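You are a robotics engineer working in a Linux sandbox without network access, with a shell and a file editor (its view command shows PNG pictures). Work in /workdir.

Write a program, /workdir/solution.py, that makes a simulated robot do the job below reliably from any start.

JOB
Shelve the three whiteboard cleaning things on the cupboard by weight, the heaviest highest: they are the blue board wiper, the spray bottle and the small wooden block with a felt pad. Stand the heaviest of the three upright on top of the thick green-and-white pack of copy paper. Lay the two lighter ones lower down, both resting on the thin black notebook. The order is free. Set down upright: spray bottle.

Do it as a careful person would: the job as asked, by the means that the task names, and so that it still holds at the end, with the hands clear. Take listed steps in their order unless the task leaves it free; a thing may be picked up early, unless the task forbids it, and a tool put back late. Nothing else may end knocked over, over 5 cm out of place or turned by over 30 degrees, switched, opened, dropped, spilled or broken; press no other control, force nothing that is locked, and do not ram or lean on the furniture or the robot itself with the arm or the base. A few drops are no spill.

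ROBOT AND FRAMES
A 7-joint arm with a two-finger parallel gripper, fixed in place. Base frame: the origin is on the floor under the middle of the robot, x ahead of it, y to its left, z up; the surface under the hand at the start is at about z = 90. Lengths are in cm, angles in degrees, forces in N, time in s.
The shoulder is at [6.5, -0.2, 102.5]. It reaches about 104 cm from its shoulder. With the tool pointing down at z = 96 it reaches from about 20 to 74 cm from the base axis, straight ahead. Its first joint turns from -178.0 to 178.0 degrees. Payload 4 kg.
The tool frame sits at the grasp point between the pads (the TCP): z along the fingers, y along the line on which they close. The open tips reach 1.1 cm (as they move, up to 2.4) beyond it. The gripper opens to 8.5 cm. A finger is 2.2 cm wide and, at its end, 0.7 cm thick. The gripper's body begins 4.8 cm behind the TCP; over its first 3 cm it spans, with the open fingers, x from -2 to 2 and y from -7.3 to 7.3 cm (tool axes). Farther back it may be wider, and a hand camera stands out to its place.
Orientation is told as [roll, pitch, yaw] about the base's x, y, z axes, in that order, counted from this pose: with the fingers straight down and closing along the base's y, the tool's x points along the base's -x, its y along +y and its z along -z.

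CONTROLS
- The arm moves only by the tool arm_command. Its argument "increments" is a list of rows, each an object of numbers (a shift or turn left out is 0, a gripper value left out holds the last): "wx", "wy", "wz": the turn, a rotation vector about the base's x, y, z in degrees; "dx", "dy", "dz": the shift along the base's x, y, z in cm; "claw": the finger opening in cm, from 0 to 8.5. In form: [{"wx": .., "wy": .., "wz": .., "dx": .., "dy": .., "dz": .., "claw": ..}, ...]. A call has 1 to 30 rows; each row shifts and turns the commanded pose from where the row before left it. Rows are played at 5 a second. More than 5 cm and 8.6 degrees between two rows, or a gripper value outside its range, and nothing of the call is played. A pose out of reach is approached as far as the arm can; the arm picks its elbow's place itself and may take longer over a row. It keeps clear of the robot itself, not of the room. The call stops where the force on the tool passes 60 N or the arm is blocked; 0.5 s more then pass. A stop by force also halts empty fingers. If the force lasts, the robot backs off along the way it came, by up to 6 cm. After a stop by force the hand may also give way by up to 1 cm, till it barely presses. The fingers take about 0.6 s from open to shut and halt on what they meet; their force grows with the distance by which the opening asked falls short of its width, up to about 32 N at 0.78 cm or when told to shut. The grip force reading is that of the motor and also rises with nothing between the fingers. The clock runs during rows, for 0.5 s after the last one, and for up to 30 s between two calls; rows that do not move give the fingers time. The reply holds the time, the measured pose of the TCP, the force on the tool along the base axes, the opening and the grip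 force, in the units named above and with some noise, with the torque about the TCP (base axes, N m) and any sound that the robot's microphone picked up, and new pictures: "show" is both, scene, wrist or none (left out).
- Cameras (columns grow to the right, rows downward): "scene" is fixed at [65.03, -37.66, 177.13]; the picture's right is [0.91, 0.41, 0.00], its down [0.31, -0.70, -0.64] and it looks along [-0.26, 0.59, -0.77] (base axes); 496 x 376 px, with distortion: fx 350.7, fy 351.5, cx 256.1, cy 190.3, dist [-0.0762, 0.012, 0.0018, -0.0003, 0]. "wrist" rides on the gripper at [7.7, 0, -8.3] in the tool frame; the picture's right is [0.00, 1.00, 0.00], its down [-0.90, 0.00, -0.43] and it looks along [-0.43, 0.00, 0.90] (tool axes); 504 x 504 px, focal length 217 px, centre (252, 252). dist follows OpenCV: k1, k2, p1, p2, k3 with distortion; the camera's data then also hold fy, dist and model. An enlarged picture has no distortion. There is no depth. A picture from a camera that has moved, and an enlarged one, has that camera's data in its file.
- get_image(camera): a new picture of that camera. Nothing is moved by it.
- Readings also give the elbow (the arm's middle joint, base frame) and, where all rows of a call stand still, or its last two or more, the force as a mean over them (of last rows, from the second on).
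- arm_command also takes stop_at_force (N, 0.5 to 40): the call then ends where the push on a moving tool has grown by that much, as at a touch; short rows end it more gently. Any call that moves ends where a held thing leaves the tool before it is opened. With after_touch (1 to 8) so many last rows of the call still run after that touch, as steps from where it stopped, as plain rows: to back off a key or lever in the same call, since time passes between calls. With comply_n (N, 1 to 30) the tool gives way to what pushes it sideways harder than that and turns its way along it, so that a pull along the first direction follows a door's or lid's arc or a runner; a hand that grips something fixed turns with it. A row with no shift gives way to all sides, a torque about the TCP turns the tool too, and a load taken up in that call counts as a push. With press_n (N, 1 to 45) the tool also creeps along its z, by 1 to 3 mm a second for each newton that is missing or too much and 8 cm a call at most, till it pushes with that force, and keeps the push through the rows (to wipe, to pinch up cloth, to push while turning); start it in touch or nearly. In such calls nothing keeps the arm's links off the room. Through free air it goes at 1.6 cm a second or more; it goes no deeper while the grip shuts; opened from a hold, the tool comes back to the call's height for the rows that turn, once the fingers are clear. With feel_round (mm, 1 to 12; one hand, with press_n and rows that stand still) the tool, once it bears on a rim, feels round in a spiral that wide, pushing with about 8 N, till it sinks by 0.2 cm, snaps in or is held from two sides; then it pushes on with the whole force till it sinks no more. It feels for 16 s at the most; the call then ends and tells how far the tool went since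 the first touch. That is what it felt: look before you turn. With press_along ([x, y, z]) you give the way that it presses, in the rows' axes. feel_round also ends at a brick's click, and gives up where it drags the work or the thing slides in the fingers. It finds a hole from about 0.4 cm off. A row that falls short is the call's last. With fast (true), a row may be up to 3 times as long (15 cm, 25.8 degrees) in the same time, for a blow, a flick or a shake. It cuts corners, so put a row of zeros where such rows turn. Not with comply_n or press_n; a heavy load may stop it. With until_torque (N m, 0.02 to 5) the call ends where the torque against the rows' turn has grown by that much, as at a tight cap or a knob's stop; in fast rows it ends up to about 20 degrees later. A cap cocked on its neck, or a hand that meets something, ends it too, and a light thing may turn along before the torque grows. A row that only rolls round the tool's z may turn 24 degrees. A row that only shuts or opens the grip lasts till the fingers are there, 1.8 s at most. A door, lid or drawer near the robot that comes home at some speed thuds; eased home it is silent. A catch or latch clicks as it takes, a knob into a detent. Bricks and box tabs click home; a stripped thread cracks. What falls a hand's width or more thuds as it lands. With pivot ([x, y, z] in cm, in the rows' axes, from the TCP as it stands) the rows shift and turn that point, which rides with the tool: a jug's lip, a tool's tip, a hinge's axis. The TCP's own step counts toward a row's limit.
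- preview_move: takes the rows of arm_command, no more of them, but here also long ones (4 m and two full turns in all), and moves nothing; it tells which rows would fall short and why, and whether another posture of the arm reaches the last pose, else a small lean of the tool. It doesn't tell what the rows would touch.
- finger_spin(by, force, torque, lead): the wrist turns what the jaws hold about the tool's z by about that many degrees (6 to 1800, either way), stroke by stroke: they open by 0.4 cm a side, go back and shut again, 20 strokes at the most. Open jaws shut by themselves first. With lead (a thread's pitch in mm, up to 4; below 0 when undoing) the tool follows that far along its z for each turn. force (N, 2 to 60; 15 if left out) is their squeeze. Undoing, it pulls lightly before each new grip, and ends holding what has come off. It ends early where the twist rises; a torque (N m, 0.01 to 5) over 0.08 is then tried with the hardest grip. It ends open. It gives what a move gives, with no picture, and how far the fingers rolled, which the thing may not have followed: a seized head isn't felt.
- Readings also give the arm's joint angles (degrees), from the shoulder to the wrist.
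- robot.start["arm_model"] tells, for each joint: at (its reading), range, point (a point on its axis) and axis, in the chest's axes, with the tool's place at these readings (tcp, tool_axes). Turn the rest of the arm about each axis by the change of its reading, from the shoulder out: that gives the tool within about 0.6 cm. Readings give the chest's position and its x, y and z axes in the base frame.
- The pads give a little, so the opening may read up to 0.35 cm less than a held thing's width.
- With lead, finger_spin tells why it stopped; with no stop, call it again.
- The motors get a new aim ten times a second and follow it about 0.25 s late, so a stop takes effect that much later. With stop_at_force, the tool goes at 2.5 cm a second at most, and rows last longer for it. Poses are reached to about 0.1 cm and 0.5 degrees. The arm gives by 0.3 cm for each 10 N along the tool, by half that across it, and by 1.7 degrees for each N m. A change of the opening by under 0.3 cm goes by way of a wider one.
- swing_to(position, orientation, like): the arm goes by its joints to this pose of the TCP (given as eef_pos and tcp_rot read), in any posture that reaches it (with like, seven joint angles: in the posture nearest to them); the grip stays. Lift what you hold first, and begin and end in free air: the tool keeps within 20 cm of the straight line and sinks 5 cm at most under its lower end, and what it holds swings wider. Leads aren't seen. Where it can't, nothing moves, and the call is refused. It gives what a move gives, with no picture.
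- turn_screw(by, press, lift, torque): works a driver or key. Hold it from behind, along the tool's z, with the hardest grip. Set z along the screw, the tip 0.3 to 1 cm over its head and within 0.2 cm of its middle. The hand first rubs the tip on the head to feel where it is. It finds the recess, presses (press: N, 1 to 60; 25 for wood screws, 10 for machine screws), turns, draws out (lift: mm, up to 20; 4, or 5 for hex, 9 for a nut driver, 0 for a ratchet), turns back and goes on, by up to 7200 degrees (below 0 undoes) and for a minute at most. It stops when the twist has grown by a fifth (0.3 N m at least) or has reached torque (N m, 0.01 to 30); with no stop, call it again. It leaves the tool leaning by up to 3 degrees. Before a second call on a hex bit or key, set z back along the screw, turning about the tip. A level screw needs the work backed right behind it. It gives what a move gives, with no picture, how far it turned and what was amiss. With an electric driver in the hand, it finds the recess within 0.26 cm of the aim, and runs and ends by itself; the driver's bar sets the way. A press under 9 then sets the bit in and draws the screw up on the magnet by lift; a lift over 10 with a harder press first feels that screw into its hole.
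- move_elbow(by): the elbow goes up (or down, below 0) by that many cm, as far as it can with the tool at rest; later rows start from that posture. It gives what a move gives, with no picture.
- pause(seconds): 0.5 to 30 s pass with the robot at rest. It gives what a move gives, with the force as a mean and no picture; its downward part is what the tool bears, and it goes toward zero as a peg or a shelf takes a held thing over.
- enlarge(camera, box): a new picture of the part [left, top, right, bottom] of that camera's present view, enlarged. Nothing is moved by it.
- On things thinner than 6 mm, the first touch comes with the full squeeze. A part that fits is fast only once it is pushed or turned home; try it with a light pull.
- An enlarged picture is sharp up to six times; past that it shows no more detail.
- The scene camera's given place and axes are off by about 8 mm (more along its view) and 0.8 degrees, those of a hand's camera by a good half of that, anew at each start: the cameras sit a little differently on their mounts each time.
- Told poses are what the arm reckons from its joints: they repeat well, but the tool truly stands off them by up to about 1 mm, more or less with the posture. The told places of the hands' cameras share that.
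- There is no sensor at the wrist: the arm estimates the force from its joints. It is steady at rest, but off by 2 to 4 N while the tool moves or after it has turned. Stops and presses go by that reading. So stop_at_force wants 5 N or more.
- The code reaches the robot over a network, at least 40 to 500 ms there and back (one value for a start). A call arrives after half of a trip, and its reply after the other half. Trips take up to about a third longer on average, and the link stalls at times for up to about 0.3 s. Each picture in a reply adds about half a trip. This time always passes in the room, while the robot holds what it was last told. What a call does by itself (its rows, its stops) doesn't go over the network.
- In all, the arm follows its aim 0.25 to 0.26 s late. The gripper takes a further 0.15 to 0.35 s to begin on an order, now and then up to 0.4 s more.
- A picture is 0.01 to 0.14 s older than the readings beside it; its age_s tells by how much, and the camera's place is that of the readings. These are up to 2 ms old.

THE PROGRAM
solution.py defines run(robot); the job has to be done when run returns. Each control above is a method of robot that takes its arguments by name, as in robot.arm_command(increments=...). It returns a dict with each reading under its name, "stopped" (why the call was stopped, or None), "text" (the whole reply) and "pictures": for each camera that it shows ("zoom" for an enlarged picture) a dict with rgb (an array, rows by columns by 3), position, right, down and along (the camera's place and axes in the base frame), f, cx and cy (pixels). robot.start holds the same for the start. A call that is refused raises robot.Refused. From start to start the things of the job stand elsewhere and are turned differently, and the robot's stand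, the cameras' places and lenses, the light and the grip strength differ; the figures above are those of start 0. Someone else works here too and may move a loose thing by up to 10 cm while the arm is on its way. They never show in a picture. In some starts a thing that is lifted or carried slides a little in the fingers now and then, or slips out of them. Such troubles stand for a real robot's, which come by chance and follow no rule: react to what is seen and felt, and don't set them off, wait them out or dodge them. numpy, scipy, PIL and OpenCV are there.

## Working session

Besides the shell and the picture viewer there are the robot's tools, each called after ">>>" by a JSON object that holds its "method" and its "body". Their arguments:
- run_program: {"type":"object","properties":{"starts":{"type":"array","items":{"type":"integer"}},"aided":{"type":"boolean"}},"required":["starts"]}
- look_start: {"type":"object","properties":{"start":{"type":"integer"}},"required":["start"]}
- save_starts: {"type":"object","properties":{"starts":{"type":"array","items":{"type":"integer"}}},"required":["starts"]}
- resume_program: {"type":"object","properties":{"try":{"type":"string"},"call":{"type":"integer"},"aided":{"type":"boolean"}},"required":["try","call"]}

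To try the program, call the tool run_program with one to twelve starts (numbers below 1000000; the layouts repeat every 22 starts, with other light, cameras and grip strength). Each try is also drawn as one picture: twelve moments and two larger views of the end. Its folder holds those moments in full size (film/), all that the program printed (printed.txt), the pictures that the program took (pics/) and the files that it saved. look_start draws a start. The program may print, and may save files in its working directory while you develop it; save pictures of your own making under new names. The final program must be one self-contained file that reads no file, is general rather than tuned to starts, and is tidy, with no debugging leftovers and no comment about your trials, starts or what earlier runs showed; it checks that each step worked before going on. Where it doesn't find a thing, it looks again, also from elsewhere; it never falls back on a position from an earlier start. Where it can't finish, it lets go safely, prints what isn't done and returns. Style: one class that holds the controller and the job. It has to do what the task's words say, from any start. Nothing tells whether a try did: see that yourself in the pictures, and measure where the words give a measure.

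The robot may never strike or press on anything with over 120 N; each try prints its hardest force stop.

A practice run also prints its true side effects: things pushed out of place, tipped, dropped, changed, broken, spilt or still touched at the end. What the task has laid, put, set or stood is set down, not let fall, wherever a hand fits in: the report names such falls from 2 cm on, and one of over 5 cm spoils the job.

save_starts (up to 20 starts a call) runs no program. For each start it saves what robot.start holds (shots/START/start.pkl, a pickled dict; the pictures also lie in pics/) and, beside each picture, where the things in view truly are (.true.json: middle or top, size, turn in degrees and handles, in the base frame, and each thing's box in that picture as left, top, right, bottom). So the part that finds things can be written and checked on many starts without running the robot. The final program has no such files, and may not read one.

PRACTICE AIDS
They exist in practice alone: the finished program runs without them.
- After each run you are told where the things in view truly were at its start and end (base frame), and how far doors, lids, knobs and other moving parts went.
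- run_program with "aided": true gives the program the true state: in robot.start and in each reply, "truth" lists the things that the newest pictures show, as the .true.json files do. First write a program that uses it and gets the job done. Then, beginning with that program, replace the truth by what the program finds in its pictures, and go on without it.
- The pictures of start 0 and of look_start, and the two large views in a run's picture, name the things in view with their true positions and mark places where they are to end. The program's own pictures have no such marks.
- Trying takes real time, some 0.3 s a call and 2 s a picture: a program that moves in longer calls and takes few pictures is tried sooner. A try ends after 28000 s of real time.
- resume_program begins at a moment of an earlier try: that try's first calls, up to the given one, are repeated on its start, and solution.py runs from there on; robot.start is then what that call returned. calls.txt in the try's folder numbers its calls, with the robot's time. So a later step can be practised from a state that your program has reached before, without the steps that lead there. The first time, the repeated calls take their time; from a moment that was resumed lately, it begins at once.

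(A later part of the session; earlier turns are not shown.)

```bash
cd /workdir && cat src/p1_geometry.py && cat src/p4_job.py
```

```text
"""Shelves the whiteboard cleaning things by weight.

The spray bottle is stood on the pack of copy paper; the board wiper and the felt block are laid
on the notebook. Things are found by fitting coloured shape models to pictures of the hand camera,
which is calibrated on the grain of the cupboard top. Grips and paths are checked against what was
found, and each step is verified before the next.

Lengths are in cm and angles in degrees. A "place" is a 4 x 4 rigid transform. A "pose" of the tool
is [x, y, z, yaw, roll, tilt]: the camera's side faces yaw, roll leans the tool sideways, and tilt
swings the fingers about their closing axis, from straight down toward the camera's side.
"""
from collections import namedtuple
from functools import lru_cache
from itertools import combinations, permutations, product

import cv2
import numpy as np
from scipy.optimize import least_squares
from scipy.spatial.transform import Rotation

TOP = 90.0
BOTTLE, WIPER, BLOCK = "spray bottle", "board wiper", "felt block"
PACK, NOTEBOOK = "pack of copy paper", "notebook"
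BOOKS, GLUE = "books", "glue stick"
SHELF = {BOTTLE: PACK, WIPER: NOTEBOOK, BLOCK: NOTEBOOK}
WOOD, AMBER, TEAL, BLUE, GREEN, RED, PALE, BLACK = range(8)

SHOULDER = np.array([6.0, 0.0, 102.5])
UPPER_ARM, FOREARM, WRIST_TO_TCP = 42.1, 31.4, 30.95
OPEN = 8.5

Box = namedtuple("Box", "place half rounding")
Skin = namedtuple("Skin", "points areas colours")
Model = namedtuple("Model", "skin sketch parts hull rests period")
View = namedtuple("View", "place focal centre evidence")


# ---------------------------------------------------------------------------------------- geometry

def euler(order, angles):
    """Rotation matrices for an array of Euler angles."""
    angles = np.asarray(angles, float)
    flat = Rotation.from_euler(order, angles.reshape(-1, 3), degrees=True).as_matrix()
    return flat.reshape(angles.shape[:-1] + (3, 3))


def make_place(at=(0, 0, 0), axes=np.eye(3)):
    at = np.asarray(at, float)
    place = np.zeros(np.broadcast_shapes(at.shape[:-1], axes.shape[:-2]) + (4, 4))
    place[..., :3, :3], place[..., :3, 3], place[..., 3, 3] = axes, at, 1
    return place


def level_place(at, yaw):
    return make_place(at, euler("xyz", np.multiply.outer(yaw, [0, 0, 1])))


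def apply(place, points):
    """Points (n, 3) carried by one place or by an array of places."""
    return points @ np.swapaxes(place[..., :3, :3], -1, -2) + place[..., None, :3, 3]


def wrap(angle):
    return (angle + 180) % 360 - 180


def heading(vector):
    return np.degrees(np.arctan2(vector[..., 1], vector[..., 0]))


def length(vector):
    return np.linalg.norm(vector, axis=-1)


def grid(*values):
    """All combinations of the values, one to a row."""
    return np.stack(np.meshgrid(*values, indexing="ij"), -1).reshape(-1, len(values)).astype(float)


def box(low, high, rounding=0.0):
    """A box between two corners; its upright edges may be rounded."""
    return Box(make_place(np.add(low, high) / 2), np.subtract(high, low) / 2, rounding)


def placed(place, boxes):
    return [part._replace(place=place @ part.place) for part in boxes]


def corners(part):
    return apply(part.place, grid([-1, 1], [-1, 1], [-1, 1]) * part.half)


def distance(points, part):
    """Signed distance of points from a box."""
    place = part.place.astype(np.float32)
    local = place[:3, :3].T @ (points.reshape(-1, 3).astype(np.float32) - place[:3, 3]).T
    x, y, z = np.abs(local) - (part.half - [part.rounding, part.rounding, 0]).astype(np.float32)[:, None]

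    def join(a, b):
        return np.sqrt(np.maximum(a, 0) ** 2 + np.maximum(b, 0) ** 2) + np.minimum(np.maximum(a, b), 0)

    return join(join(x, y) - part.rounding, z).reshape(points.shape[:-1])


def clearance(places, balls, boxes):
    """For each place, the least gap between its balls (x, y, z, radius) and the boxes."""
    centres = apply(places, balls[:, :3]).astype(np.float32)
    return (np.min([distance(centres, part) for part in boxes], axis=0) - balls[:, 3]).min(-1)


def fill_with_balls(boxes):
    balls = []
    for part in boxes:
        radius = min(part.half.min(), 1.3)
        spans = [np.linspace(radius - h, h - radius, int(np.ceil(h / radius - 0.2))) for h in part.half]
        balls += [np.append(centre, radius) for centre in apply(part.place, grid(*spans))]
    return np.array(balls)


def hidden(eye, points, boxes, margin=0.0):
    """Which points lie in or behind one of the boxes, as seen from the eye."""
    behind = np.zeros(len(points), bool)
    for part in boxes:
        start = (eye - part.place[:3, 3]) @ part.place[:3, :3]
        rays = (points - eye) @ part.place[:3, :3] + 1e-9
        a, b = (-part.half - margin - start) / rays, (part.half + margin - start) / rays
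        enter, leave = np.minimum(a, b).max(1), np.maximum(a, b).min(1)
        behind |= (enter < leave) & (enter > 0) & (enter < 1)
    return behind


# --------------------------------------------------------------------------------------- the robot

def tool_place(poses):
    poses = np.asarray(poses, float)
    return make_place(poses[..., :3], euler("ZXY", poses[..., 3:] * [1, 1, -1]) * [1, -1, -1])


def tool_pose(places):
    """Poses of tool places, with the yaw taken within half a turn of the arm's own heading."""
    axes = (places[..., :3, :3] * [1, -1, -1]).reshape(-1, 3, 3)
    angles = Rotation.from_matrix(axes).as_euler("ZXY", degrees=True) * [1, 1, -1]
    poses = np.concatenate([places[..., :3, 3], angles.reshape(places.shape[:-2] + (3,))], -1)
    outward = heading(poses[..., :3] - SHOULDER)
    poses[..., 3] = outward + wrap(poses[..., 3] - outward)
    return poses


def posture(places):
    """Joint angles and elbow of the arm at tool places, with the elbow straight up."""
    def angle(cosine):
        return np.degrees(np.arccos(np.clip(cosine, -1, 1)))

    def turn(a, b, axis):
        return np.degrees(np.arctan2((np.cross(a, b) * axis).sum(-1), (a * b).sum(-1)))

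    fingers = places[..., :3, 2]
    wrist = places[..., :3, 3] - WRIST_TO_TCP * fingers - SHOULDER
    span = length(wrist)
    bend = 180 - angle((UPPER_ARM ** 2 + FOREARM ** 2 - span ** 2) / (2 * UPPER_ARM * FOREARM))
    bend = bend - 5 * np.maximum(span - UPPER_ARM - FOREARM, 0)
    lean = angle(wrist[..., 2] / span) - angle((UPPER_ARM ** 2 + span ** 2 - FOREARM ** 2) / (2 * UPPER_ARM * span))
    upper = euler("ZYX", np.stack([heading(wrist), lean, 0 * lean], -1))
    elbow = UPPER_ARM * upper[..., 2]
    forearm = (wrist - elbow) / length(wrist - elbow)[..., None]
    hinge = np.cross(forearm, fingers)
    joints = [heading(wrist), lean, 0 * lean, bend, turn(hinge, upper[..., 1], forearm),
              angle((forearm * fingers).sum(-1)), turn(-places[..., :3, 1], hinge, fingers)]
    return np.stack(joints, -1), SHOULDER + elbow


EASY_JOINTS = np.array([[-120, -20, -90, 20, -150, 15, -160], [120, 110, 90, 140, 150, 113, 160]])
ROBOT_BODY = [box((0, -6, 60), (12, 6, 110), 6), box((-8, 13, 60), (-2, 19, 152), 3),
              box((-7, 10, 150), (2, 28, 160))]


def joint_room(joints):
    """Degrees left before some joint leaves the range in which the arm follows well."""
    return np.minimum(joints - EASY_JOINTS[0], EASY_JOINTS[1] - joints).min(-1)


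def forearm_clearance(places, elbows, boxes):
    wrists = places[..., :3, 3] - WRIST_TO_TCP * places[..., :3, 2]
    points = np.linspace(elbows, wrists, 5)
    return np.min([distance(points, part) for part in boxes], axis=(0, 1)) - 5


def tip_reach(opening):
    """How far the fingertips stand beyond the TCP."""
    return np.interp(opening, [0, 2, 4.5, 6.5, OPEN], [2.4, 2.4, 2.15, 1.75, 1.1])


def knuckles(opening):
    """(y, z) of the lower and the upper outer joint of a finger."""
    table = [[3.5, 4.7, 5.7, 6.7], [-2.5, -2.7, -3.1, -3.8], [5.8, 6.0, 6.1, 6.1], [-7.0, -7.5, -8.1, -8.8]]
    return np.array([np.interp(opening, [2, 4.5, 6.5, OPEN], row) for row in table]).reshape(2, 2)


@lru_cache
def hand_balls(opening):
    """Fingers, gripper body, cameras and wrist as balls in the tool frame."""
    pad, tip = opening / 2, tip_reach(opening)
    lower, upper = knuckles(opening)
    side = [(x, pad + 0.37, tip - 0.37, 0.37) for x in (-0.73, 0.73)]
    side += [(x, pad + 0.65, tip - back, 0.65) for x in (-0.47, 0.47) for back in (1.2, 2.2, 3.2)]
    side += [(x, *(lower + share * (upper - lower)), 0.8) for x in (-0.7, 0.7) for share in (0, 0.33, 0.67, 1)]
    side += [(x, pad + 0.9, tip - 4.6, 0.7) for x in (-1.25, 1.25)]
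    side += [(0, 1.2, -6.8, 2.0), (0, 2.5, -9, 2.0), (8.1, 0.8, -9.9, 1.8), (2.4, 1.6, -11.2, 1.1),
             (-2.4, 1.6, -11.2, 1.1), (6.3, 1.2, -15.3, 1.4), (6.3, 3.4, -15.3, 1.4), (4.5, 3.4, -15.3, 1.4)]
    middle = [(0, 0, z, 3.9) for z in (-12.5, -15, -17.5, -20, -23)]
    middle += [(0, 0, -27, 4.8), (0, 0, -31, 5.5), (-4.1, 0, -9.4, 1.8), (-4.1, 0, -11.2, 1.8)]
    return np.vstack([side, np.array(side) * [1, -1, 1, 1], middle])


def hand_outlines(opening):
    """Corner points of the convex pieces of the hand that its camera sees."""
    pad, tip = opening / 2, tip_reach(opening)
    lower, upper = knuckles(opening)
    finger = grid([-1.1, 1.1], [pad, pad + 1.3], [tip - 4, tip])
    joints = [(pad, tip - 4), lower + [0.8, 0.8], upper + [0.8, 1], (0.6, -7.5)]
    links = np.array([(x, *joint) for x in (-2, 2) for joint in joints])
    return [finger, finger * [1, -1, 1], links, links * [1, -1, 1], grid([-2, 2], [-3, 3], [-7.5, -4.8])]


# -------------------------------------------------------------------------------------- the things

def sheet(mesh, colour):
    """Cell centres, outward area vectors and colours of a mesh of points."""
    a, b, c, d = mesh[:-1, :-1], mesh[1:, :-1], mesh[1:, 1:], mesh[:-1, 1:]
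    points = ((a + b + c + d) / 4).reshape(-1, 3)
    return Skin(points, np.cross(c - a, d - b).reshape(-1, 3) / 2, np.full(len(points), colour))


def box_sheets(part, colour, faces="+x -x +y -y +z -z"):
    """Faces of a box, sampled most finely along their edges."""
    marks = [-h * np.cos(np.linspace(0, np.pi, int(3 + 6 * np.sqrt(h)))) for h in part.half]
    sheets = []
    for sign, name in faces.split():
        axis, way = "xyz".index(name), int(sign + "1")
        u, v = np.meshgrid(marks[(axis + 1) % 3][::way], marks[(axis + 2) % 3], indexing="ij")
        mesh = np.roll(np.dstack([np.full_like(u, way * part.half[axis]), u, v]), axis, axis=2)
        sheets.append(sheet(apply(part.place, mesh), colour))
    return sheets


def turned_sheets(profile, colour):
    """The side of an upright body with elliptic sections, given as rows of (z, x radius, y radius)."""
    profile = np.array(profile, float)
    rows = [np.linspace(a, b, int(length(b - a) / 0.8) + 1, endpoint=False) for a, b in zip(profile, profile[1:])]
    z, rx, ry = np.vstack(rows + [profile[-1]]).T
    around = np.linspace(0, 2 * np.pi, 33)[:, None]
    return [sheet(np.dstack([rx * np.cos(around), ry * np.sin(around), z + 0 * around]), colour)]


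def unprinted(sheets, printed):
    """The sheets without the cells inside a box that holds a label or picture."""
    return [Skin(*(values[distance(skin.points, printed) > 0] for values in skin)) for skin in sheets]


def make_model(sheets, parts, rests=(), period=360, rounding=0.0):
    """Rests are the ways a thing can lie on a level surface, besides standing on its foot."""
    skin = Skin(*map(np.concatenate, zip(*sheets)))
    sizes = length(skin.areas)
    picks = np.random.default_rng(0).choice(len(sizes), 160, p=sizes / sizes.sum())
    sketch = Skin(skin.points[picks], skin.areas[picks] / sizes[picks, None], skin.colours[picks])
    points = np.vstack([corners(part) for part in parts])
    return Model(skin, sketch, parts, box(points.min(0), points.max(0), rounding), [np.eye(4), *rests], period)


def slab(size, low=0.0):
    return box((-size[0] / 2, -size[1] / 2, low), (size[0] / 2, size[1] / 2, size[2]))


def padded_model(size, colour, felt):
    """A coloured block on a dark felt pad."""
    sheets = box_sheets(slab(size, felt), colour, "+x -x +y -y +z") + box_sheets(slab(size), BLACK, "-z")
    on_side = make_place((0, size[2] / 2, size[1] / 2), euler("xyz", (90, 0, 0)))
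    on_back = make_place((0, 0, size[2]), euler("xyz", (180, 0, 0)))
    return make_model(sheets, [slab(size)], [on_side, level_place((0, 0, 0), 180) @ on_side, on_back], 180)


def bottle_model():
    """The origin is the middle of the foot, and the nozzle points along x."""
    body = [(0, 3.7, 2.2), (0.6, 4.1, 2.6), (7.5, 4.1, 2.6), (9, 3.75, 2.45), (11, 2.8, 1.85), (13, 1.85, 1.6),
            (14.2, 1.35, 1.35), (16.5, 1.35, 1.35), (16.5, 1.65, 1.65), (18.35, 1.65, 1.65)]
    head, tail = box((-3.1, -1.22, 19.6), (4.55, 1.22, 22.5)), box((-3.9, -1.22, 18.2), (-1.9, 1.22, 21))
    nozzle, trigger = box((4.55, -0.8, 20.7), (5.85, 0.8, 22.3)), box((3.7, -0.7, 15.6), (4.7, 0.7, 20.2))
    sheets = unprinted(turned_sheets(body, BLUE), box((-3.4, -3, 1.2), (3.4, 3, 6.3)))
    sheets += box_sheets(head, PALE, "-x +y -y +z")
    sheets += box_sheets(nozzle, BLUE, "+x +y -y +z") + box_sheets(trigger, BLUE, "+x -x +y -y")
    parts = [head, tail, nozzle, trigger, box((-1.65, -1.65, 16.5), (1.65, 1.65, 19.6), 1.65),
             box((-1.35, -1.35, 13.4), (1.35, 1.35, 16.5), 1.35), box((-2.2, -1.7, 11), (2.2, 1.7, 13.2), 1.7),
             box((-3.4, -2.3, 9), (3.4, 2.3, 11), 2.3), box((-4.1, -2.6, 0), (4.1, 2.6, 9), 2.6)]
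    lying = [make_place((0, 11 * side, 2.95), euler("xyz", (94 * side, 0, 0))) for side in (1, -1)]
    leaning = [make_place((0, 8 * side, 1.9), euler("xyz", (50 * side, 0, 0))) for side in (1, -1)]
    return make_model(sheets, parts, lying + leaning, rounding=2.0)


def pack_model():
    whole, band = slab((30, 21.2, 5.2)), box((-15, -10.6, 0), (15, -1.2, 5.2))
    sheets = box_sheets(whole, PALE, "+x -x +y -y") + box_sheets(band, GREEN, "+z")
    return make_model(sheets + box_sheets(box((-15, -1.2, 0), (15, 10.6, 5.2)), PALE, "+z"), [whole])


def books_model():
    """Three books side by side, with their spines toward -y."""
    sheets = []
    for x, colour, cover in ((-3.7, BLUE, "-x"), (0, RED, ""), (3.7, GREEN, "+x")):
        sheets += box_sheets(box((x - 1.6, -8, 0), (x + 1.6, 8, 23.5)), colour, cover)
        sheets += box_sheets(box((x - 1.6, -8, 9), (x + 1.6, 8, 23.5)), colour, "-y")
        sheets += box_sheets(box((x - 1.6, -8, 0), (x + 1.6, 8, 9)), PALE, "-y")
        sheets += box_sheets(box((x - 0.7, -7.4, 0), (x + 0.7, 7.6, 23.2)), PALE, "+z +y")
    return make_model(unprinted(sheets, box((-6, -6.5, 3.3), (6, 6.5, 14.3))), [slab((10.6, 16, 23.5))])


def glue_model():
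    sheets = turned_sheets([(0, 1.2, 1.2), (6.5, 1.2, 1.2)], PALE)
    sheets += turned_sheets([(6.5, 1.25, 1.25), (9.7, 1.25, 1.25), (9.7, 0.9, 0.9), (9.7, 0, 0)], TEAL)
    return make_model(sheets, [slab((2.5, 2.5, 9.7))._replace(rounding=1.25)], period=1, rounding=1.25)


def notebook_model():
    whole = slab((21, 15.2, 1.3))
< truncated lines 325-437 >
..., self.obstacles(), self.cupboard)
            if route is None:
                raise Setback("no clear route was found")
            hops = [np.linspace(start, end, int(stride / HOP) + 2)[1:]
                    for start, end, stride in zip(route, route[1:], strides(route))]
            for pose in np.vstack(hops):
                self.move(pose, 1.5 if self.load else 4.0)
                moved = self.look()
                if moved:
                    break
            if moved & set(watched):
                return False
            if np.allclose(pose, goal):
                return True

    def withdraw(self):
        """Draws the hand back along its fingers, as far as there is room, and looks at what it leaves."""
        poses = np.array([backed_off(self.pose, by) for by in np.linspace(0, STAND_OFF, 11)])
        places, obstacles = tool_place(poses), self.obstacles()
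        gaps, room = clearance(places, hand_balls(self.opening), obstacles), reach(places[None], obstacles)
        clear = np.cumprod((gaps > min(gaps[0], 1) - 0.9) & (room > min(room[0], 0) - 2) & (poses[:, 2] < HIGH + 6))
        if clear.sum() > 1:
            self.move(poses[clear.sum() - 1], 1.5)
        self.look()

    def swing(self, pose):
        """Goes by the joints to a pose in free air, ending with the elbow up."""
        place = tool_place(pose)
        angles = Rotation.from_matrix(place[:3, :3] * [-1, 1, -1]).as_euler("xyz", degrees=True)
        try:
            self.reading = self.robot.swing_to(position=pose[:3].tolist(), orientation=angles.tolist(),
                                               like=posture(place)[0].tolist())
            self.aim = self.tool
        except self.robot.Refused:
            self.move(pose, 4.0)

    # ---- seeing

    def last_seen(self, *left_out):
        return {name: place for name, place in self.places.items() if name not in left_out}

    def known(self, *left_out):
        return self.last_seen(*self.lost, *left_out)

    def obstacles(self, *left_out):
        """The robot's body, the wall and each thing where it was last seen, without the load."""
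        wall = placed(self.cupboard.place, [box((-150, self.cupboard.half[1], 0), (150, 60, 150))])
        return ROBOT_BODY + wall + solids(self.last_seen(self.load and self.load.name, *left_out))

    def surroundings(self, name):
        """The obstacles round a thing, and the boxes that it rests on."""
        body = placed(self.places[name], MODELS[name].parts)[-1].place[None, :3, 3]
        under = {other: place for other, place in self.known(name).items()
                 if TOP < support(body, {other: place})[0] < body[0, 2]}
        return self.obstacles(name, *under), [self.cupboard] + solids(under)

    def lose(self, name):
        """Notes that a thing is no longer where it was thought to be; a load is presumed to have dropped."""
        if self.load and name == self.load.name:
            place = self.tool @ self.load.seat
            place[2, 3] += support(place[None, :3, 3], self.known(name))[0] - ground(name, place)
            self.places[name], self.load = place, None
        self.lost.add(name)
        self.sightings[name] = []

    def snapshot(self):
        return self.robot.get_image(camera="wrist")["pictures"]["wrist"], self.tool, self.opening

    def look(self):
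        """Takes a picture, follows the things in it and returns the names of those that have moved."""
        view = make_view(*self.snapshot(), self.wood, self.mount)
        discount_room(view, self.cupboard)
        held = {self.load.name: self.tool @ self.load.seat} if self.load else {}
        self.places.update(held)
        view.evidence[:, silhouette(view, map(corners, solids(held)), 8)] = 0
        moved = {name for name in self.known(*held) if not self.confirm(name, view)}
        for name in moved:
            self.lose(name)
        for name in self.lost:
            self.sightings[name] = self.sightings[name][-4:] + [view]
        for name in filter(moved.__contains__, MODELS):
            self.find_nearby(name)
        return moved

    def confirm(self, name, view):
        """Improves a thing's place with a new view; False if the view shows that it isn't there any more."""
        model, place, others = MODELS[name], self.places[name], solids(self.last_seen(name))
        before = agreement(model, place, [view], others)
        if before.seen < IN_VIEW:
            return True
        fitted = refine(model, place, [view], others)
        after = agreement(model, fitted, [view], others)
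        self.trace("confirm", name, before, after, moved_by(name, place, fitted))  # DEV
        gain = (after.mean - before.mean) * min(before.seen, after.seen)
        if after.mean < ABSENT or (gain > 0.2 and moved_by(name, place, fitted) > 1.5):
            return False
        self.sightings[name] = self.sightings[name][-4:] + [view]
        self.places[name] = settle(name, place, self.sightings[name], others)
        return True

    def find(self, name, rests, region):
        place = locate(name, rests, region, self.sightings[name], self.known())
        self.trace("find", name, place)  # DEV
        if place is not None:
            self.places[name] = place
            self.lost.discard(name)

    def find_nearby(self, name):
        """Searches for a thing that has been shifted a little."""
        place = self.places[name]
        self.find(name, [rest_of(name, place)], Box(make_place(place[:3, 3]), np.full(3, 13.0), 0.0))

    def find_lost(self):
        """Searches the whole cupboard; after the first time also for things that have fallen over."""
        for name in filter(self.lost.__contains__, MODELS):
            self.find(name, MODELS[name].rests if self.surveys else MODELS[name].rests[:1], self.cupboard)

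    def find_room(self, shots, mount):
        """Finds the cupboard and its colour in the snapshots, and returns them as views."""
        self.wood = wood_colour([shot[0] for shot in shots])
        views = [make_view(*shot, self.wood, mount) for shot in shots]
        self.cupboard = find_cupboard(views)
        if self.cupboard is None:
            raise Setback("the cupboard was not seen")
        return views

    def lookouts(self):
        """Three poses that overlook the cupboard, the nearer end first; they differ from survey to survey."""
        shift, *stance = [(0, 44, 36, 15), (-8, 48, 38, 24), (5, 41, 35, 8)][self.surveys % 3]
        spots = apply(self.cupboard.place, np.outer([-0.55, 0, 0.55], [self.cupboard.half[0], 0, 0]))
        poses = [lookout(azimuth, *stance) for azimuth in np.clip(heading(spots - SHOULDER) + shift, -76, 76)]
        return min(poses, poses[::-1], key=lambda order: length(order[0][:2] - self.pose[:2]))

    def get_bearings(self):
        """Overlooks the cupboard, calibrates the hand camera on it and finds the things."""
        shots = [self.snapshot()]
        self.move(self.pose + max(HIGH - self.pose[2], 0) * UP, 3.0)
        self.swing(lookout(np.clip(heading(self.pose[:3] - SHOULDER), -35, 35)))
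        shots.append(self.snapshot())
        self.find_room(shots, np.eye(4))
        for pose in self.lookouts():
            self.move(pose, 4.0)
            shots.append(self.snapshot())
        views = self.find_room(shots, np.eye(4))
        mount = fit_mount(grain_matches([shot[0] for shot in shots], views, self.cupboard))
        views = self.find_room(shots, mount)
        for view in views:
            discount_room(view, self.cupboard)
        self.mount, self.sightings = mount, {name: views for name in MODELS}
        self.find_lost()

    def survey(self):
        """Looks the whole cupboard over again, from other places than the last time."""
        self.surveys += 1
        for pose in self.lookouts():
            self.travel(pose)
            if self.opening < OPEN - 0.5:
                self.set_fingers(OPEN)
        self.find_lost()

    # ---- shelving

    def shelved(self, name):
        """Whether a thing has been set down and the pictures show it wholly on its shelf, the bottle upright."""
        shelf = SHELF[name]
        if name not in self.stowed or {name, shelf} & self.lost:
            return False
        place = self.places[name]
        return inset(place, name, shelf, self.places[shelf]) > 0 and (name != BOTTLE or upright(place))

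    def choose_release(self, load, start):
        """How to set a load on its shelf, leaving room for what is still to come there; None if it can't be."""
        shelf = SHELF[load.name]
        waiting = [name for name in SHELF if name != load.name and SHELF[name] == shelf and not self.shelved(name)]
        spots = shelf_spots(load.name, load.rest, self.places[shelf], bool(waiting))
        return best_release(load, *spots, self.obstacles(load.name, shelf), start)

    def choose_grip(self, name):
        """The grip that is best for taking a thing and for setting it down again."""
        place, best, best_score = self.places[name], None, -np.inf
        for grip in varied(rank_grips(name, place, *self.surroundings(name)), 25):
            if grip.score <= best_score:
                break
            load = hold(name, place, grip.pose, grip.width)
            release = self.choose_release(load, grip.pose)
            score = grip.score + (release.score if release else -5)
            if name == BOTTLE and not upright(place):
                score += righting(load, grip.pose, *self.surroundings(name))[1]
            if score > best_score:
                best, best_score = grip, score
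        if best is None:
            self.lose(name)
            raise Setback(f"no grip on the {name} was found")
        return best

    def reach_for(self, name, grip):
        """Brings the open fingers round a thing, steering by pictures."""
        in_thing = np.linalg.inv(self.places[name]) @ tool_place(grip.pose)
        self.set_fingers(grip.opening)
        if not self.travel(backed_off(grip.pose, STAND_OFF), [name]):
            raise Setback(f"the {name} is no longer where it was")
        for left in np.linspace(STAND_OFF, 0, 5)[1:]:
            pose = tool_pose(self.places[name] @ in_thing)
            if clearance(way_in(pose), hand_balls(grip.opening), self.obstacles(name)).min() < 0:
                raise Setback(f"the way to the {name} is not clear")
            if self.feel_toward(backed_off(pose, left), 0.5):
                raise Setback(f"the hand touched something on its way to the {name}")
            if name in self.look():
                raise Setback(f"the {name} is no longer where it was")

    def pick_up(self, name):
        """Takes a thing, checks by the fingers' width that they hold it, and lifts it."""
        grip = self.choose_grip(name)
        self.trace("grip", name, grip)  # DEV
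        self.reach_for(name, grip)
        self.set_fingers(0)
        self.stowed.discard(name)
        if abs(self.opening - grip.width) > 0.8:
            self.set_fingers(grip.opening)
            self.lose(name)
            raise Setback(f"the fingers did not close on the {name} as expected")
        self.load = hold(name, self.places[name], self.pose, grip.width)
        if name == BOTTLE and not upright(self.places[name]):
            for pose in righting(self.load, self.pose, *self.surroundings(name))[0][1:]:
                self.move(pose, 1.5)
        self.move(self.pose + LIFT * UP, 0.8)

    def set_down(self, release):
        """Lowers the load till it bears on something, lets go and draws back."""
        name = self.load.name
        if not self.feel_toward(release.pose - 1.2 * UP, 0.25):
            self.move(release.pose + LIFT * UP, 1.0)
            raise Setback(f"nothing was felt under the {name}")
        self.places[name], self.sightings[name], self.load = tool_place(release.pose) @ self.load.seat, [], None
        self.stowed.add(name)
        self.set_fingers(release.opening)
        self.withdraw()

    def put_away(self, aside=False):
        """Carries the load to its shelf, or else to a free part of the cupboard top, and sets it down there."""
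        name = self.load.name
        for _ in range(TRIES):
            release = None if aside or SHELF[name] in self.lost else self.choose_release(self.load, self.pose)
            if release is None:
                spots = free_spots(self.tool @ self.load.seat, self.load.rest, self.cupboard)
                release = best_release(self.load, *spots, self.obstacles(), self.pose)
            self.trace("release", name, release)  # DEV
            if release and self.travel(release.pose + LIFT * UP, MODELS):
                self.set_down(release)
                return
        raise Setback(f"no spot for the {name} was found")

    def shelve(self, name):
        """One try at getting a thing onto its shelf."""
        if {name, SHELF[name]} & self.lost:
            self.survey()
        missing = {name, SHELF[name]} & self.lost
        if missing:
            raise Setback(f"not seen: {', '.join(sorted(missing))}")
        if not self.shelved(name):
            self.pick_up(name)
            self.put_away()

    def let_go(self):
        """Lowers the load straight down till it bears on whatever is below, and opens the fingers."""
        below = ground(self.load.name, self.tool @ self.load.seat) - TOP
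        try:
            self.feel_toward(self.pose - (below + 1.2) * UP, 0.25)
        finally:
            self.lose(self.load.name)
            self.set_fingers(min(self.opening + 2, OPEN))

    def succeeds(self, step, *arguments):
        try:
            step(*arguments)
            return True
        except (Setback, self.robot.Refused) as setback:
            print(f"Setback: {setback}")
            return False

    def attempt(self, step, *arguments):
        """Carries out a step; after a setback, it frees the hand and gets it clear."""
        if self.succeeds(step, *arguments) or self.mount is None:
            return
        if self.load and self.succeeds(self.put_away, True):
            return
        if self.load:
            self.succeeds(self.let_go)
        self.succeeds(self.withdraw)

    def work(self):
        for _ in range(3):
            if self.mount is None:
                self.attempt(self.get_bearings)
        tries = dict.fromkeys(SHELF, 0 if self.mount is not None else TRIES)

        def due():
            return [name for name in SHELF if tries[name] < TRIES and not self.shelved(name)]

        if due() and self.lost:
            self.attempt(self.survey)
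        while due():
            name = min(due(), key=lambda name: tries[name] // 4)
            tries[name] += 1
            self.attempt(self.shelve, name)
            if not due():
                self.attempt(self.survey)
        for name in SHELF:
            print(f"The {name} is on the {SHELF[name]}." if self.shelved(name)
                  else f"Not done: the {name} is not known to be on the {SHELF[name]}.")


def run(robot):
    Shelver(robot).work()
```

```bash
cd /workdir && cat src/p3_plan.py
```

```text
# ---------------------------------------------------------------------------------------- planning

STAND_OFF, LIFT, ROOMY = 10.0, 3.5, 3.0
UP = np.array([0, 0, 1.0, 0, 0, 0])

Grip = namedtuple("Grip", "pose opening width score")
Load = namedtuple("Load", "name seat rest width")


def backed_off(poses, by):
    """The poses drawn back along their fingers."""
    poses = np.array(poses, float)
    poses[..., :3] -= by * tool_place(poses)[..., :3, 2]
    return poses


def way_in(poses):
    """Tool places on the straight way in to each pose, and on the lift above it."""
    steps = [backed_off(poses, by) for by in (0, 1.5, 3, 5, 7.5, STAND_OFF)]
    return tool_place(steps + [poses + LIFT / 2 * UP, poses + LIFT * UP])


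def reach(places, obstacles):
    """Per column of places, the least room in the joints; negative where the forearm comes near something."""
    joints, elbows = posture(places)
    return np.minimum(joint_room(joints), 10 * (forearm_clearance(places, elbows, obstacles) - 1.5)).min(0)


def hold(name, place, pose, width):
    """A thing as it sits in the shut fingers, which roll a box square to their pads."""
    if name == BOTTLE:
        return Load(name, np.linalg.inv(tool_place(pose)) @ place, np.eye(4), width)
    return Load(name, np.linalg.inv(tool_place(pose * [1, 1, 1, 1, 0, 1])) @ place, rest_of(name, place), width)


def slab_grips(name, place):
    """Ways to take a box from above: poses, the width between the fingers, and how much each is liked."""
    hull = placed(place, [MODELS[name].hull])[0]
    vertical = np.abs(hull.place[2, :3]).argmax()
    for across, along in permutations(set(range(3)) - {vertical}):
        width, spare = 2 * hull.half[across], max(hull.half[along] - 1.7, 0)
        if width > OPEN - 1:
            continue
        shift, raised, flip, roll, tilt = grid(np.linspace(-spare, spare, 7 if spare > 1 else 3), [0, 0.7, 1.3],
                                               [0, 180], range(-15, 16, 5), [0, -10, 10, -20, 20, -30, 30, 45]).T
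        poses = backed_off(np.column_stack([hull.place[:3, 3] + np.outer(shift, hull.place[:3, along]),
                                            heading(hull.place[:3, along]) + flip, roll, tilt]), 1.0)
        balls = hand_balls(width)
        tips = (apply(tool_place(poses), balls[:, :3])[..., 2] - balls[:, 3]).min(1)
        poses[:, 2] += ground(name, place) + 0.4 + raised - tips
        liking = -0.09 * np.abs(roll) - 0.012 * np.abs(tilt - 5) - 0.1 * shift ** 2 - 2 * raised
        yield tool_pose(tool_place(poses)), width, liking


def bottle_grips(place):
    """Ways to take the bottle, by the flats of its head or by the neck under its collar, never by the trigger.

    Steep grips are liked best, since out of them a slipping bottle drops onto its foot.
    """
    if upright(place):
        yaw, tilt = grid([0, 180], range(-25, 71, 5)).T
        height = np.maximum(18.8 + 2.35 * np.cos(np.radians(tilt)) + 1.1 * np.sin(np.radians(np.abs(tilt))), 20.9)
        head = np.column_stack([0 * yaw, 0 * yaw, height, yaw, 0 * yaw, tilt])
        yield tool_pose(place @ tool_place(head)), 2.4, -0.025 * np.abs(tilt)
    yaw, tilt = grid(range(0, 360, 10), [60, 70, 80, 90] + [100, 115, -60, -75, -90, -105] * (not upright(place))).T
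    neck = np.column_stack([0 * yaw, 0 * yaw, 16.1 - 1.1 / np.abs(np.sin(np.radians(tilt))), yaw, 0 * yaw, tilt])
    for shallower in (0.4, 1.0, 1.4):
        yield tool_pose(place @ tool_place(backed_off(neck, shallower))), 2.7, np.full(len(neck), -2.2 - shallower / 2)


def rank_grips(name, place, obstacles, floor):
    """The grips on a thing that the arm reaches with the hand clear of all else, best first."""
    parts, plays, grips = placed(place, MODELS[name].parts), np.array([0.55, 0.8, 1.1, 1.6, 2.4]), []
    for poses, width, liking in bottle_grips(place) if name == BOTTLE else slab_grips(name, place):
        room = reach(way_in(poses), obstacles)
        some = (room > 0) & (np.abs(poses[:, 4]) < 50)
        way, openings = way_in(poses)[:, some], np.minimum(width + 2 * plays, OPEN)
        around = np.array([clearance(way, hand_balls(opening), obstacles).min(0) for opening in openings])
        own = np.array([clearance(way[:6], hand_balls(opening), parts).min(0) for opening in openings])
        if name == BOTTLE:
            own = np.minimum(own, 2 * clearance(way[0], hand_balls(width), parts[2:4]))
        scores = (2 * np.sqrt(np.clip(around, 0, ROOMY)) + 1.5 * np.sqrt(np.clip(own, 0, 1.6)) + 0.01 * plays[:, None]
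                  + np.minimum(room[some], 15) / 15 + liking[some])
        scores[(around < 0.3) | (own < 0.35) | (clearance(way[0], hand_balls(width), floor) < 0.3)] = -np.inf
        grips += [Grip(pose, openings[best], width, score)
                  for pose, best, score in zip(poses[some], scores.argmax(0), scores.max(0)) if score > -np.inf]
    return sorted(grips, key=lambda grip: -grip.score)


def righting(load, pose, obstacles, floor):
    """Poses that raise a fallen bottle about the edge of its foot, as far as there is room, and their score."""
    place = tool_place(pose) @ load.seat
    lean, hinge = np.arccos(place[2, 2]), np.cross(place[:3, 2], [0, 0, 1])
    around = np.linspace(0, 2 * np.pi, 25)
    rim = np.column_stack([3.8 * np.cos(around), 2.3 * np.sin(around), 0 * around])
    edge = min(apply(place, rim), key=lambda point: point[2])
    shares, body, options = np.linspace(0, 1, 20), fill_with_balls(MODELS[BOTTLE].parts), []
    for twist in range(-90, 91, 30):
        turns = Rotation.from_rotvec(np.outer(shares * lean, hinge / length(hinge))).as_matrix()
        places = level_place(edge, twist * shares ** 2) @ make_place(axes=turns) @ make_place(-edge) @ place
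        places[:, 2, 3] += edge[2] + 0.3 * shares - apply(places, rim)[..., 2].min(1)
        tools = places @ np.linalg.inv(load.seat)
        poses, room = tool_pose(tools), reach(tools[None], obstacles + floor)
        hand, own = clearance(tools, hand_balls(load.width), obstacles + floor), clearance(places, body, obstacles)
        smooth = np.append(True, strides(poses) < 8)
        count = max(np.cumprod(smooth & (room > 0) & (hand > min(hand[0] - 0.1, 1))
                               & (own > min(own[0] - 0.3, 0.5))).sum(), 1)
        score = -3 * np.sin(min(lean * (1 - shares[count - 1]), np.pi / 2)) - 0.005 * abs(twist)
        options.append((poses[:count], score))
    return max(options, key=lambda option: option[1])


def varied(grips, count):
    """The first few grips that each differ clearly from those before."""
    chosen = []
    for grip in grips:
        if len(chosen) < count and all(strides([grip.pose, other.pose])[0] > 2 for other in chosen):
            chosen.append(grip)
    return chosen


def inset(places, name, shelf, shelf_place):
    """How far inside the shelf's edges a thing lies at each of the places."""
    foot = corners(MODELS[name].parts[-1])
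    local = apply(np.linalg.inv(shelf_place) @ places, foot)[..., :2]
    return (MODELS[shelf].hull.half[:2] - np.abs(local)).min((-1, -2))


def shelf_spots(name, rest, shelf_place, leave_room):
    """Places for a thing on its shelf, and how much each is liked."""
    shelf = SHELF[name]
    half = MODELS[shelf].hull.half
    if name == BOTTLE:
        spots = grid(np.arange(-10, 11, 2.5), np.arange(-6, 7, 2), [2 * half[2]], range(0, 360, 15))
    else:
        spots = grid(np.arange(-6, 6.5, 1), np.arange(-4, 4.5, 1), [2 * half[2]], range(0, 360, 15))
    places = shelf_place @ level_place(spots[:, :3], spots[:, 3]) @ rest
    inside = inset(places, name, shelf, shelf_place)
    if name == BOTTLE:
        liking = 0.4 * np.minimum(inside - 5, 0) - 0.05 * length(spots[:, :2])
    else:
        liking = 1.2 * np.minimum(inside - 2, 0) + 0.1 * np.minimum(inside - 4, 0)
    if leave_room:
        along = apply(np.linalg.inv(shelf_place) @ places, corners(MODELS[name].hull))[..., 0]
        liking += 0.6 * np.minimum(np.maximum(along.min(1), -along.max(1)) - 2.3, 0)
    usable = inside > (2 if name == BOTTLE else 0.5)
    return places[usable], liking[usable]


def free_spots(near, rest, cupboard):
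    """Places for a thing on the cupboard top, and how much each is liked."""
    spots = grid(*(np.arange(8 - half, half - 8, 3) for half in cupboard.half[:2]), [TOP / 2], range(0, 360, 30))
    places = cupboard.place @ level_place(spots[:, :3], spots[:, 3]) @ rest
    return places, -0.05 * length(places[:, :3, 3] - near[:3, 3])


def best_release(load, spots, liking, obstacles, start):
    """The best pose and opening for setting the load down at one of the spots, or None; scores are at most 0."""
    poses = tool_pose(spots @ np.linalg.inv(load.seat))
    room = reach(way_in(poses)[[0, 5, 7]], obstacles)
    twist = poses[:, 3] - heading(poses[:, :3] - SHOULDER) - start[3] + heading(start[:3] - SHOULDER)
    scores = liking + np.minimum(room - 15, 0) / 12 - 0.003 * np.abs(twist)
    order = [index for index in np.argsort(-scores) if room[index] > 0]
    best = None
    for first in range(0, len(order), 80):
        some = order[first:first + 80]
        if best and best.score >= scores[some[0]]:
            break
        own = clearance(spots[some], fill_with_balls(MODELS[load.name].parts), obstacles)
        around = clearance(way_in(poses[some]), hand_balls(min(load.width + 2, OPEN)), obstacles).min(0)
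        gap = np.minimum(own, around)
        total = np.where(gap > 0.5, scores[some] + 0.6 * np.minimum(gap - ROOMY, 0), -np.inf)
        if total.max() > (best.score if best else -np.inf):
            best = Grip(poses[some][total.argmax()], min(load.width + 2, OPEN), load.width, total.max())
    return best


def lookout(azimuth, radius=44, height=36, tilt=15):
    """A pose high over the cupboard from which the hand camera looks down on it."""
    x, y, _ = SHOULDER + radius * level_place((0, 0, 0), azimuth)[:3, 0]
    return np.array([x, y, TOP + height, azimuth, 0, tilt])


def strides(poses):
    """The lengths of the steps between poses, with turning counted as travel of the hand."""
    steps = np.diff(poses, axis=-2)
    return np.hypot(length(steps[..., :3]), 0.15 * length(steps[..., 3:]))


def plan_route(start, goal, opening, load, obstacles, cupboard):
    """Waypoints from start to goal that keep the hand and its load clear and in reach, or None.

    A load is kept low and over the cupboard, and is taken round tall things rather than over them.
    """
    balls = hand_balls(opening)
    if load:
        carried = fill_with_balls(placed(load.seat, MODELS[load.name].parts))
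        balls = np.vstack([balls, carried])
    tall = [part._replace(half=part.half + [0, 0, 99]) for part in obstacles if part.half[2] > 4]
    everything = obstacles + [cupboard]
    end_gaps = clearance(tool_place([start, goal]), balls, everything)
    least_room = min(reach(tool_place([[start], [goal]]), obstacles)[0] - 1, 0)

    def judge(routes, samples):
        """The cost of each route, and whether it may be driven."""
        legs = np.linspace(routes[:, :-1], routes[:, 1:], samples, endpoint=False, axis=2)
        poses = np.concatenate([legs.reshape(len(routes), -1, 6), routes[:, -1:]], axis=1)
        steps, places = strides(poses), tool_place(poses[:, 1:])
        gone = np.cumsum(steps, axis=1)
        gaps = clearance(places, balls, everything)
        wanted, needed = (np.minimum(np.minimum(end_gaps[0] + rate * gone, end_gaps[1] + rate * (gone[:, -1:] - gone)),
                                     most) for rate, most in ((0.4, ROOMY), (0.05, 1.5)))
        room = reach(places[None], obstacles)
        wound = (np.abs(np.diff(posture(places)[0], axis=1)) > 120).any((1, 2))
        toll = 1 + 3 * np.maximum(wanted - gaps, 0) + 60 * np.maximum(needed - gaps, 0)
        toll += 0.1 * np.maximum(8 - room, 0) + 6 * np.maximum(least_room + 1 - room, 0)
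        if load:
            middle = apply(places, carried[:, :3].mean(0)[None])[..., 0, :]
            edge = distance(middle, cupboard._replace(half=cupboard.half + [0, 0, 99]))
            over = np.min([distance(middle, part) for part in tall], axis=0)
            toll += 0.25 * (middle[..., 2] - TOP) + 1.5 * np.maximum(edge + 8, 0) + 2 * np.maximum(7 - over, 0)
        fit = (gaps > needed - 0.25).all(1) & (room > least_room).all(1) & ~wound
        return (toll * steps).sum(1) + 1e4 * wound, fit, (wanted - gaps).max(1)

    direct = np.array([start, goal])
    _, fit, squeeze = judge(direct[None], 80)
    if fit[0] and squeeze[0] < 0.5 and (not load or strides(direct)[0] < 15):
        return direct
    rng = np.random.default_rng()
    spread = np.outer([0, 1, 1, 1, 0], [8, 8, 6, 25, 0, 0] if load else [8, 8, 8, 25, 3, 12])
    for _ in range(3):
        routes = np.linspace(start, goal, 5) + np.zeros((6, 1, 1))
        routes[2:, 1], routes[2:, 3] = start, goal
        for route, height in zip(routes[1:], (26, 0, 14, 20, 28)):
            route[1:4, 2] = np.maximum(route[1:4, 2], TOP + height)
        for size in (1.5, 1.2, 1, 0.8, 0.6, 0.5, 0.4, 0.3, 0.2, 0.15, 0.1):
            noise = size * spread * rng.normal(size=(42, 5, 6)) * (rng.random((42, 5, 1)) < 0.6)
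            routes = np.vstack([routes, np.repeat(routes, 7, axis=0) + noise])
            routes = routes[np.unique(judge(routes, 8)[0], return_index=True)[1][:6]]
        choices = [routes[0][[0, *kept, 4]] for count in range(4) for kept in combinations((1, 2, 3), count)]
        verdicts = [judge(route[None], 120 // (len(route) - 1)) for route in choices]
        costs = [cost[0] * (1 + 0.03 * len(route)) if fit[0] else np.inf
                 for route, (cost, fit, _) in zip(choices, verdicts)]
        if min(costs) < np.inf:
            return choices[np.argmin(costs)]
    return None
```

```bash
cd /workdir && sed -n 320,400p src/p1_geometry.py && sed -n 1,105p src/p4_job.py
```

```text
def notebook_model():
    whole = slab((21, 15.2, 1.3))
    return make_model(box_sheets(whole, BLACK, "+z"), [whole], period=180)


MODELS = {PACK: pack_model(), NOTEBOOK: notebook_model(), BOOKS: books_model(), BOTTLE: bottle_model(),
          WIPER: padded_model((11.2, 5.2, 2.7), TEAL, 0.6), GLUE: glue_model(),
          BLOCK: padded_model((7.2, 4.7, 2.5), AMBER, 0.5)}


def upright(place):
    return place[2, 2] > 0.95


def rest_of(name, place):
    """Which of its ways of resting a thing is nearest to."""
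    return max(MODELS[name].rests, key=lambda rest: rest[2, :3] @ place[2, :3])


def ground(name, place):
    """The height of the surface on which a thing rests."""
    return place[2, 3] - rest_of(name, place)[2, 3]


def solids(places):
    """The boxes that make up the things at their places."""
    return [part for name, place in places.items() for part in placed(place, MODELS[name].parts)]
# ----------------------------------------------------------------------------------------- the job

HOP, TOUCH, HIGH = 25.0, 6.0, TOP + 32
TRIES = 8


class Setback(Exception):
    """A step did not work out and has to be planned anew."""


class Shelver:
    """Drives the arm, keeps track of the things on the cupboard and shelves them."""

    def __init__(self, robot):
        self.robot = robot
        self.reading = robot.start
        self.aim = self.tool
        self.load = None
        self.wood = self.mount = self.cupboard = None
        self.places = {}
        self.lost = set(MODELS)
        self.sightings = {name: [] for name in MODELS}
        self.stowed = set()
        self.surveys = 0

    # ---- moving

    @property
    def tool(self):
        return make_place(self.reading["eef_pos"], euler("xyz", self.reading["tcp_rot"]) * [-1, 1, -1])

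    @property
    def pose(self):
        return tool_pose(self.aim)

    @property
    def opening(self):
        return float(np.clip(round(self.reading["grip_width"], 1), 0, OPEN))

    def play(self, poses, **guard):
        """Moves through poses, one to a row, and tells whether it got to the last; a touch ends it earlier."""
        rows = []
        for place in tool_place(poses):
            turn = Rotation.from_matrix(place[:3, :3] @ self.aim[:3, :3].T).as_rotvec(degrees=True)
            shift = place[:3, 3] - self.aim[:3, 3]
            rows.append(dict(zip(("dx", "dy", "dz", "wx", "wy", "wz"), map(float, (*shift, *turn)))))
            self.aim = place
        self.reading = self.robot.arm_command(increments=rows, **guard)
        stopped, miss = self.reading["stopped"] or "", self.tool - self.aim
        arrived = not stopped and length(miss[:3, 3]) < 0.7 and np.abs(miss[:3, :3]).max() < 0.05
        if not arrived:
            self.aim = self.tool
        if self.load and ("left the tool" in stopped or self.opening < 1):
            name = self.load.name
            self.lose(name)
            raise Setback(f"the {name} slipped out of the fingers")
        if not arrived and "as much as was asked" not in stopped and "left the tool" not in stopped:
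            raise Setback(stopped or "the arm fell short of its aim")
        return arrived

    def move(self, goal, pace):
        """Goes straight to a pose, starting and ending gently, at most pace cm to a row."""
        while True:
            step = goal - self.pose
            rows = max(1.6 * length(step[:3]) / pace, 1.6 * np.abs(step[3:]).sum() / min(8, 4 * pace), 2)
            calls = np.ceil(rows / 30)
            eased = (1 - np.cos(np.linspace(0, np.pi, int(np.ceil(rows / calls)) + 1)[1:])) / 2
            if self.play(self.pose + np.outer(eased / calls, step)) and calls == 1:
                return

    def feel_toward(self, goal, pace):
        """Creeps toward a pose and tells whether it met something; a touch counts if it recurs at the same spot."""
        touched = None
        while True:
            rows = int(np.clip(np.ceil(strides([self.pose, goal])[0] / pace), 2, 30))
            if self.play(np.linspace(self.pose, goal, rows + 1)[1:], stop_at_force=TOUCH):
                return False
            if touched is not None and length(self.pose[:3] - touched) < 0.3:
                return True
            touched = self.pose[:3]

    def set_fingers(self, opening):
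        self.reading = self.robot.arm_command(increments=[{"claw": float(opening)}, {}])

    def travel(self, goal, watched=()):
        """Follows a planned route to a pose, looking about on the way; False if a watched thing has moved."""
        while True:
            route = plan_route(self.pose, goal, self.opening, self.load, self.obstacles(), self.cupboard)
            if route is None:
                raise Setback("no clear route was found")
            hops = [np.linspace(start, end, int(stride / HOP) + 2)[1:]
                    for start, end, stride in zip(route, route[1:], strides(route))]
            for pose in np.vstack(hops):
                self.move(pose, 1.5 if self.load else 4.0)
                moved = self.look()
                if moved:
                    break
            if moved & set(watched):
                return False
            if np.allclose(pose, goal):
                return True

    def withdraw(self):
        """Draws the hand back along its fingers, as far as there is room, and looks at what it leaves."""
        poses = np.array([backed_off(self.pose, by) for by in np.linspace(0, STAND_OFF, 11)])
```

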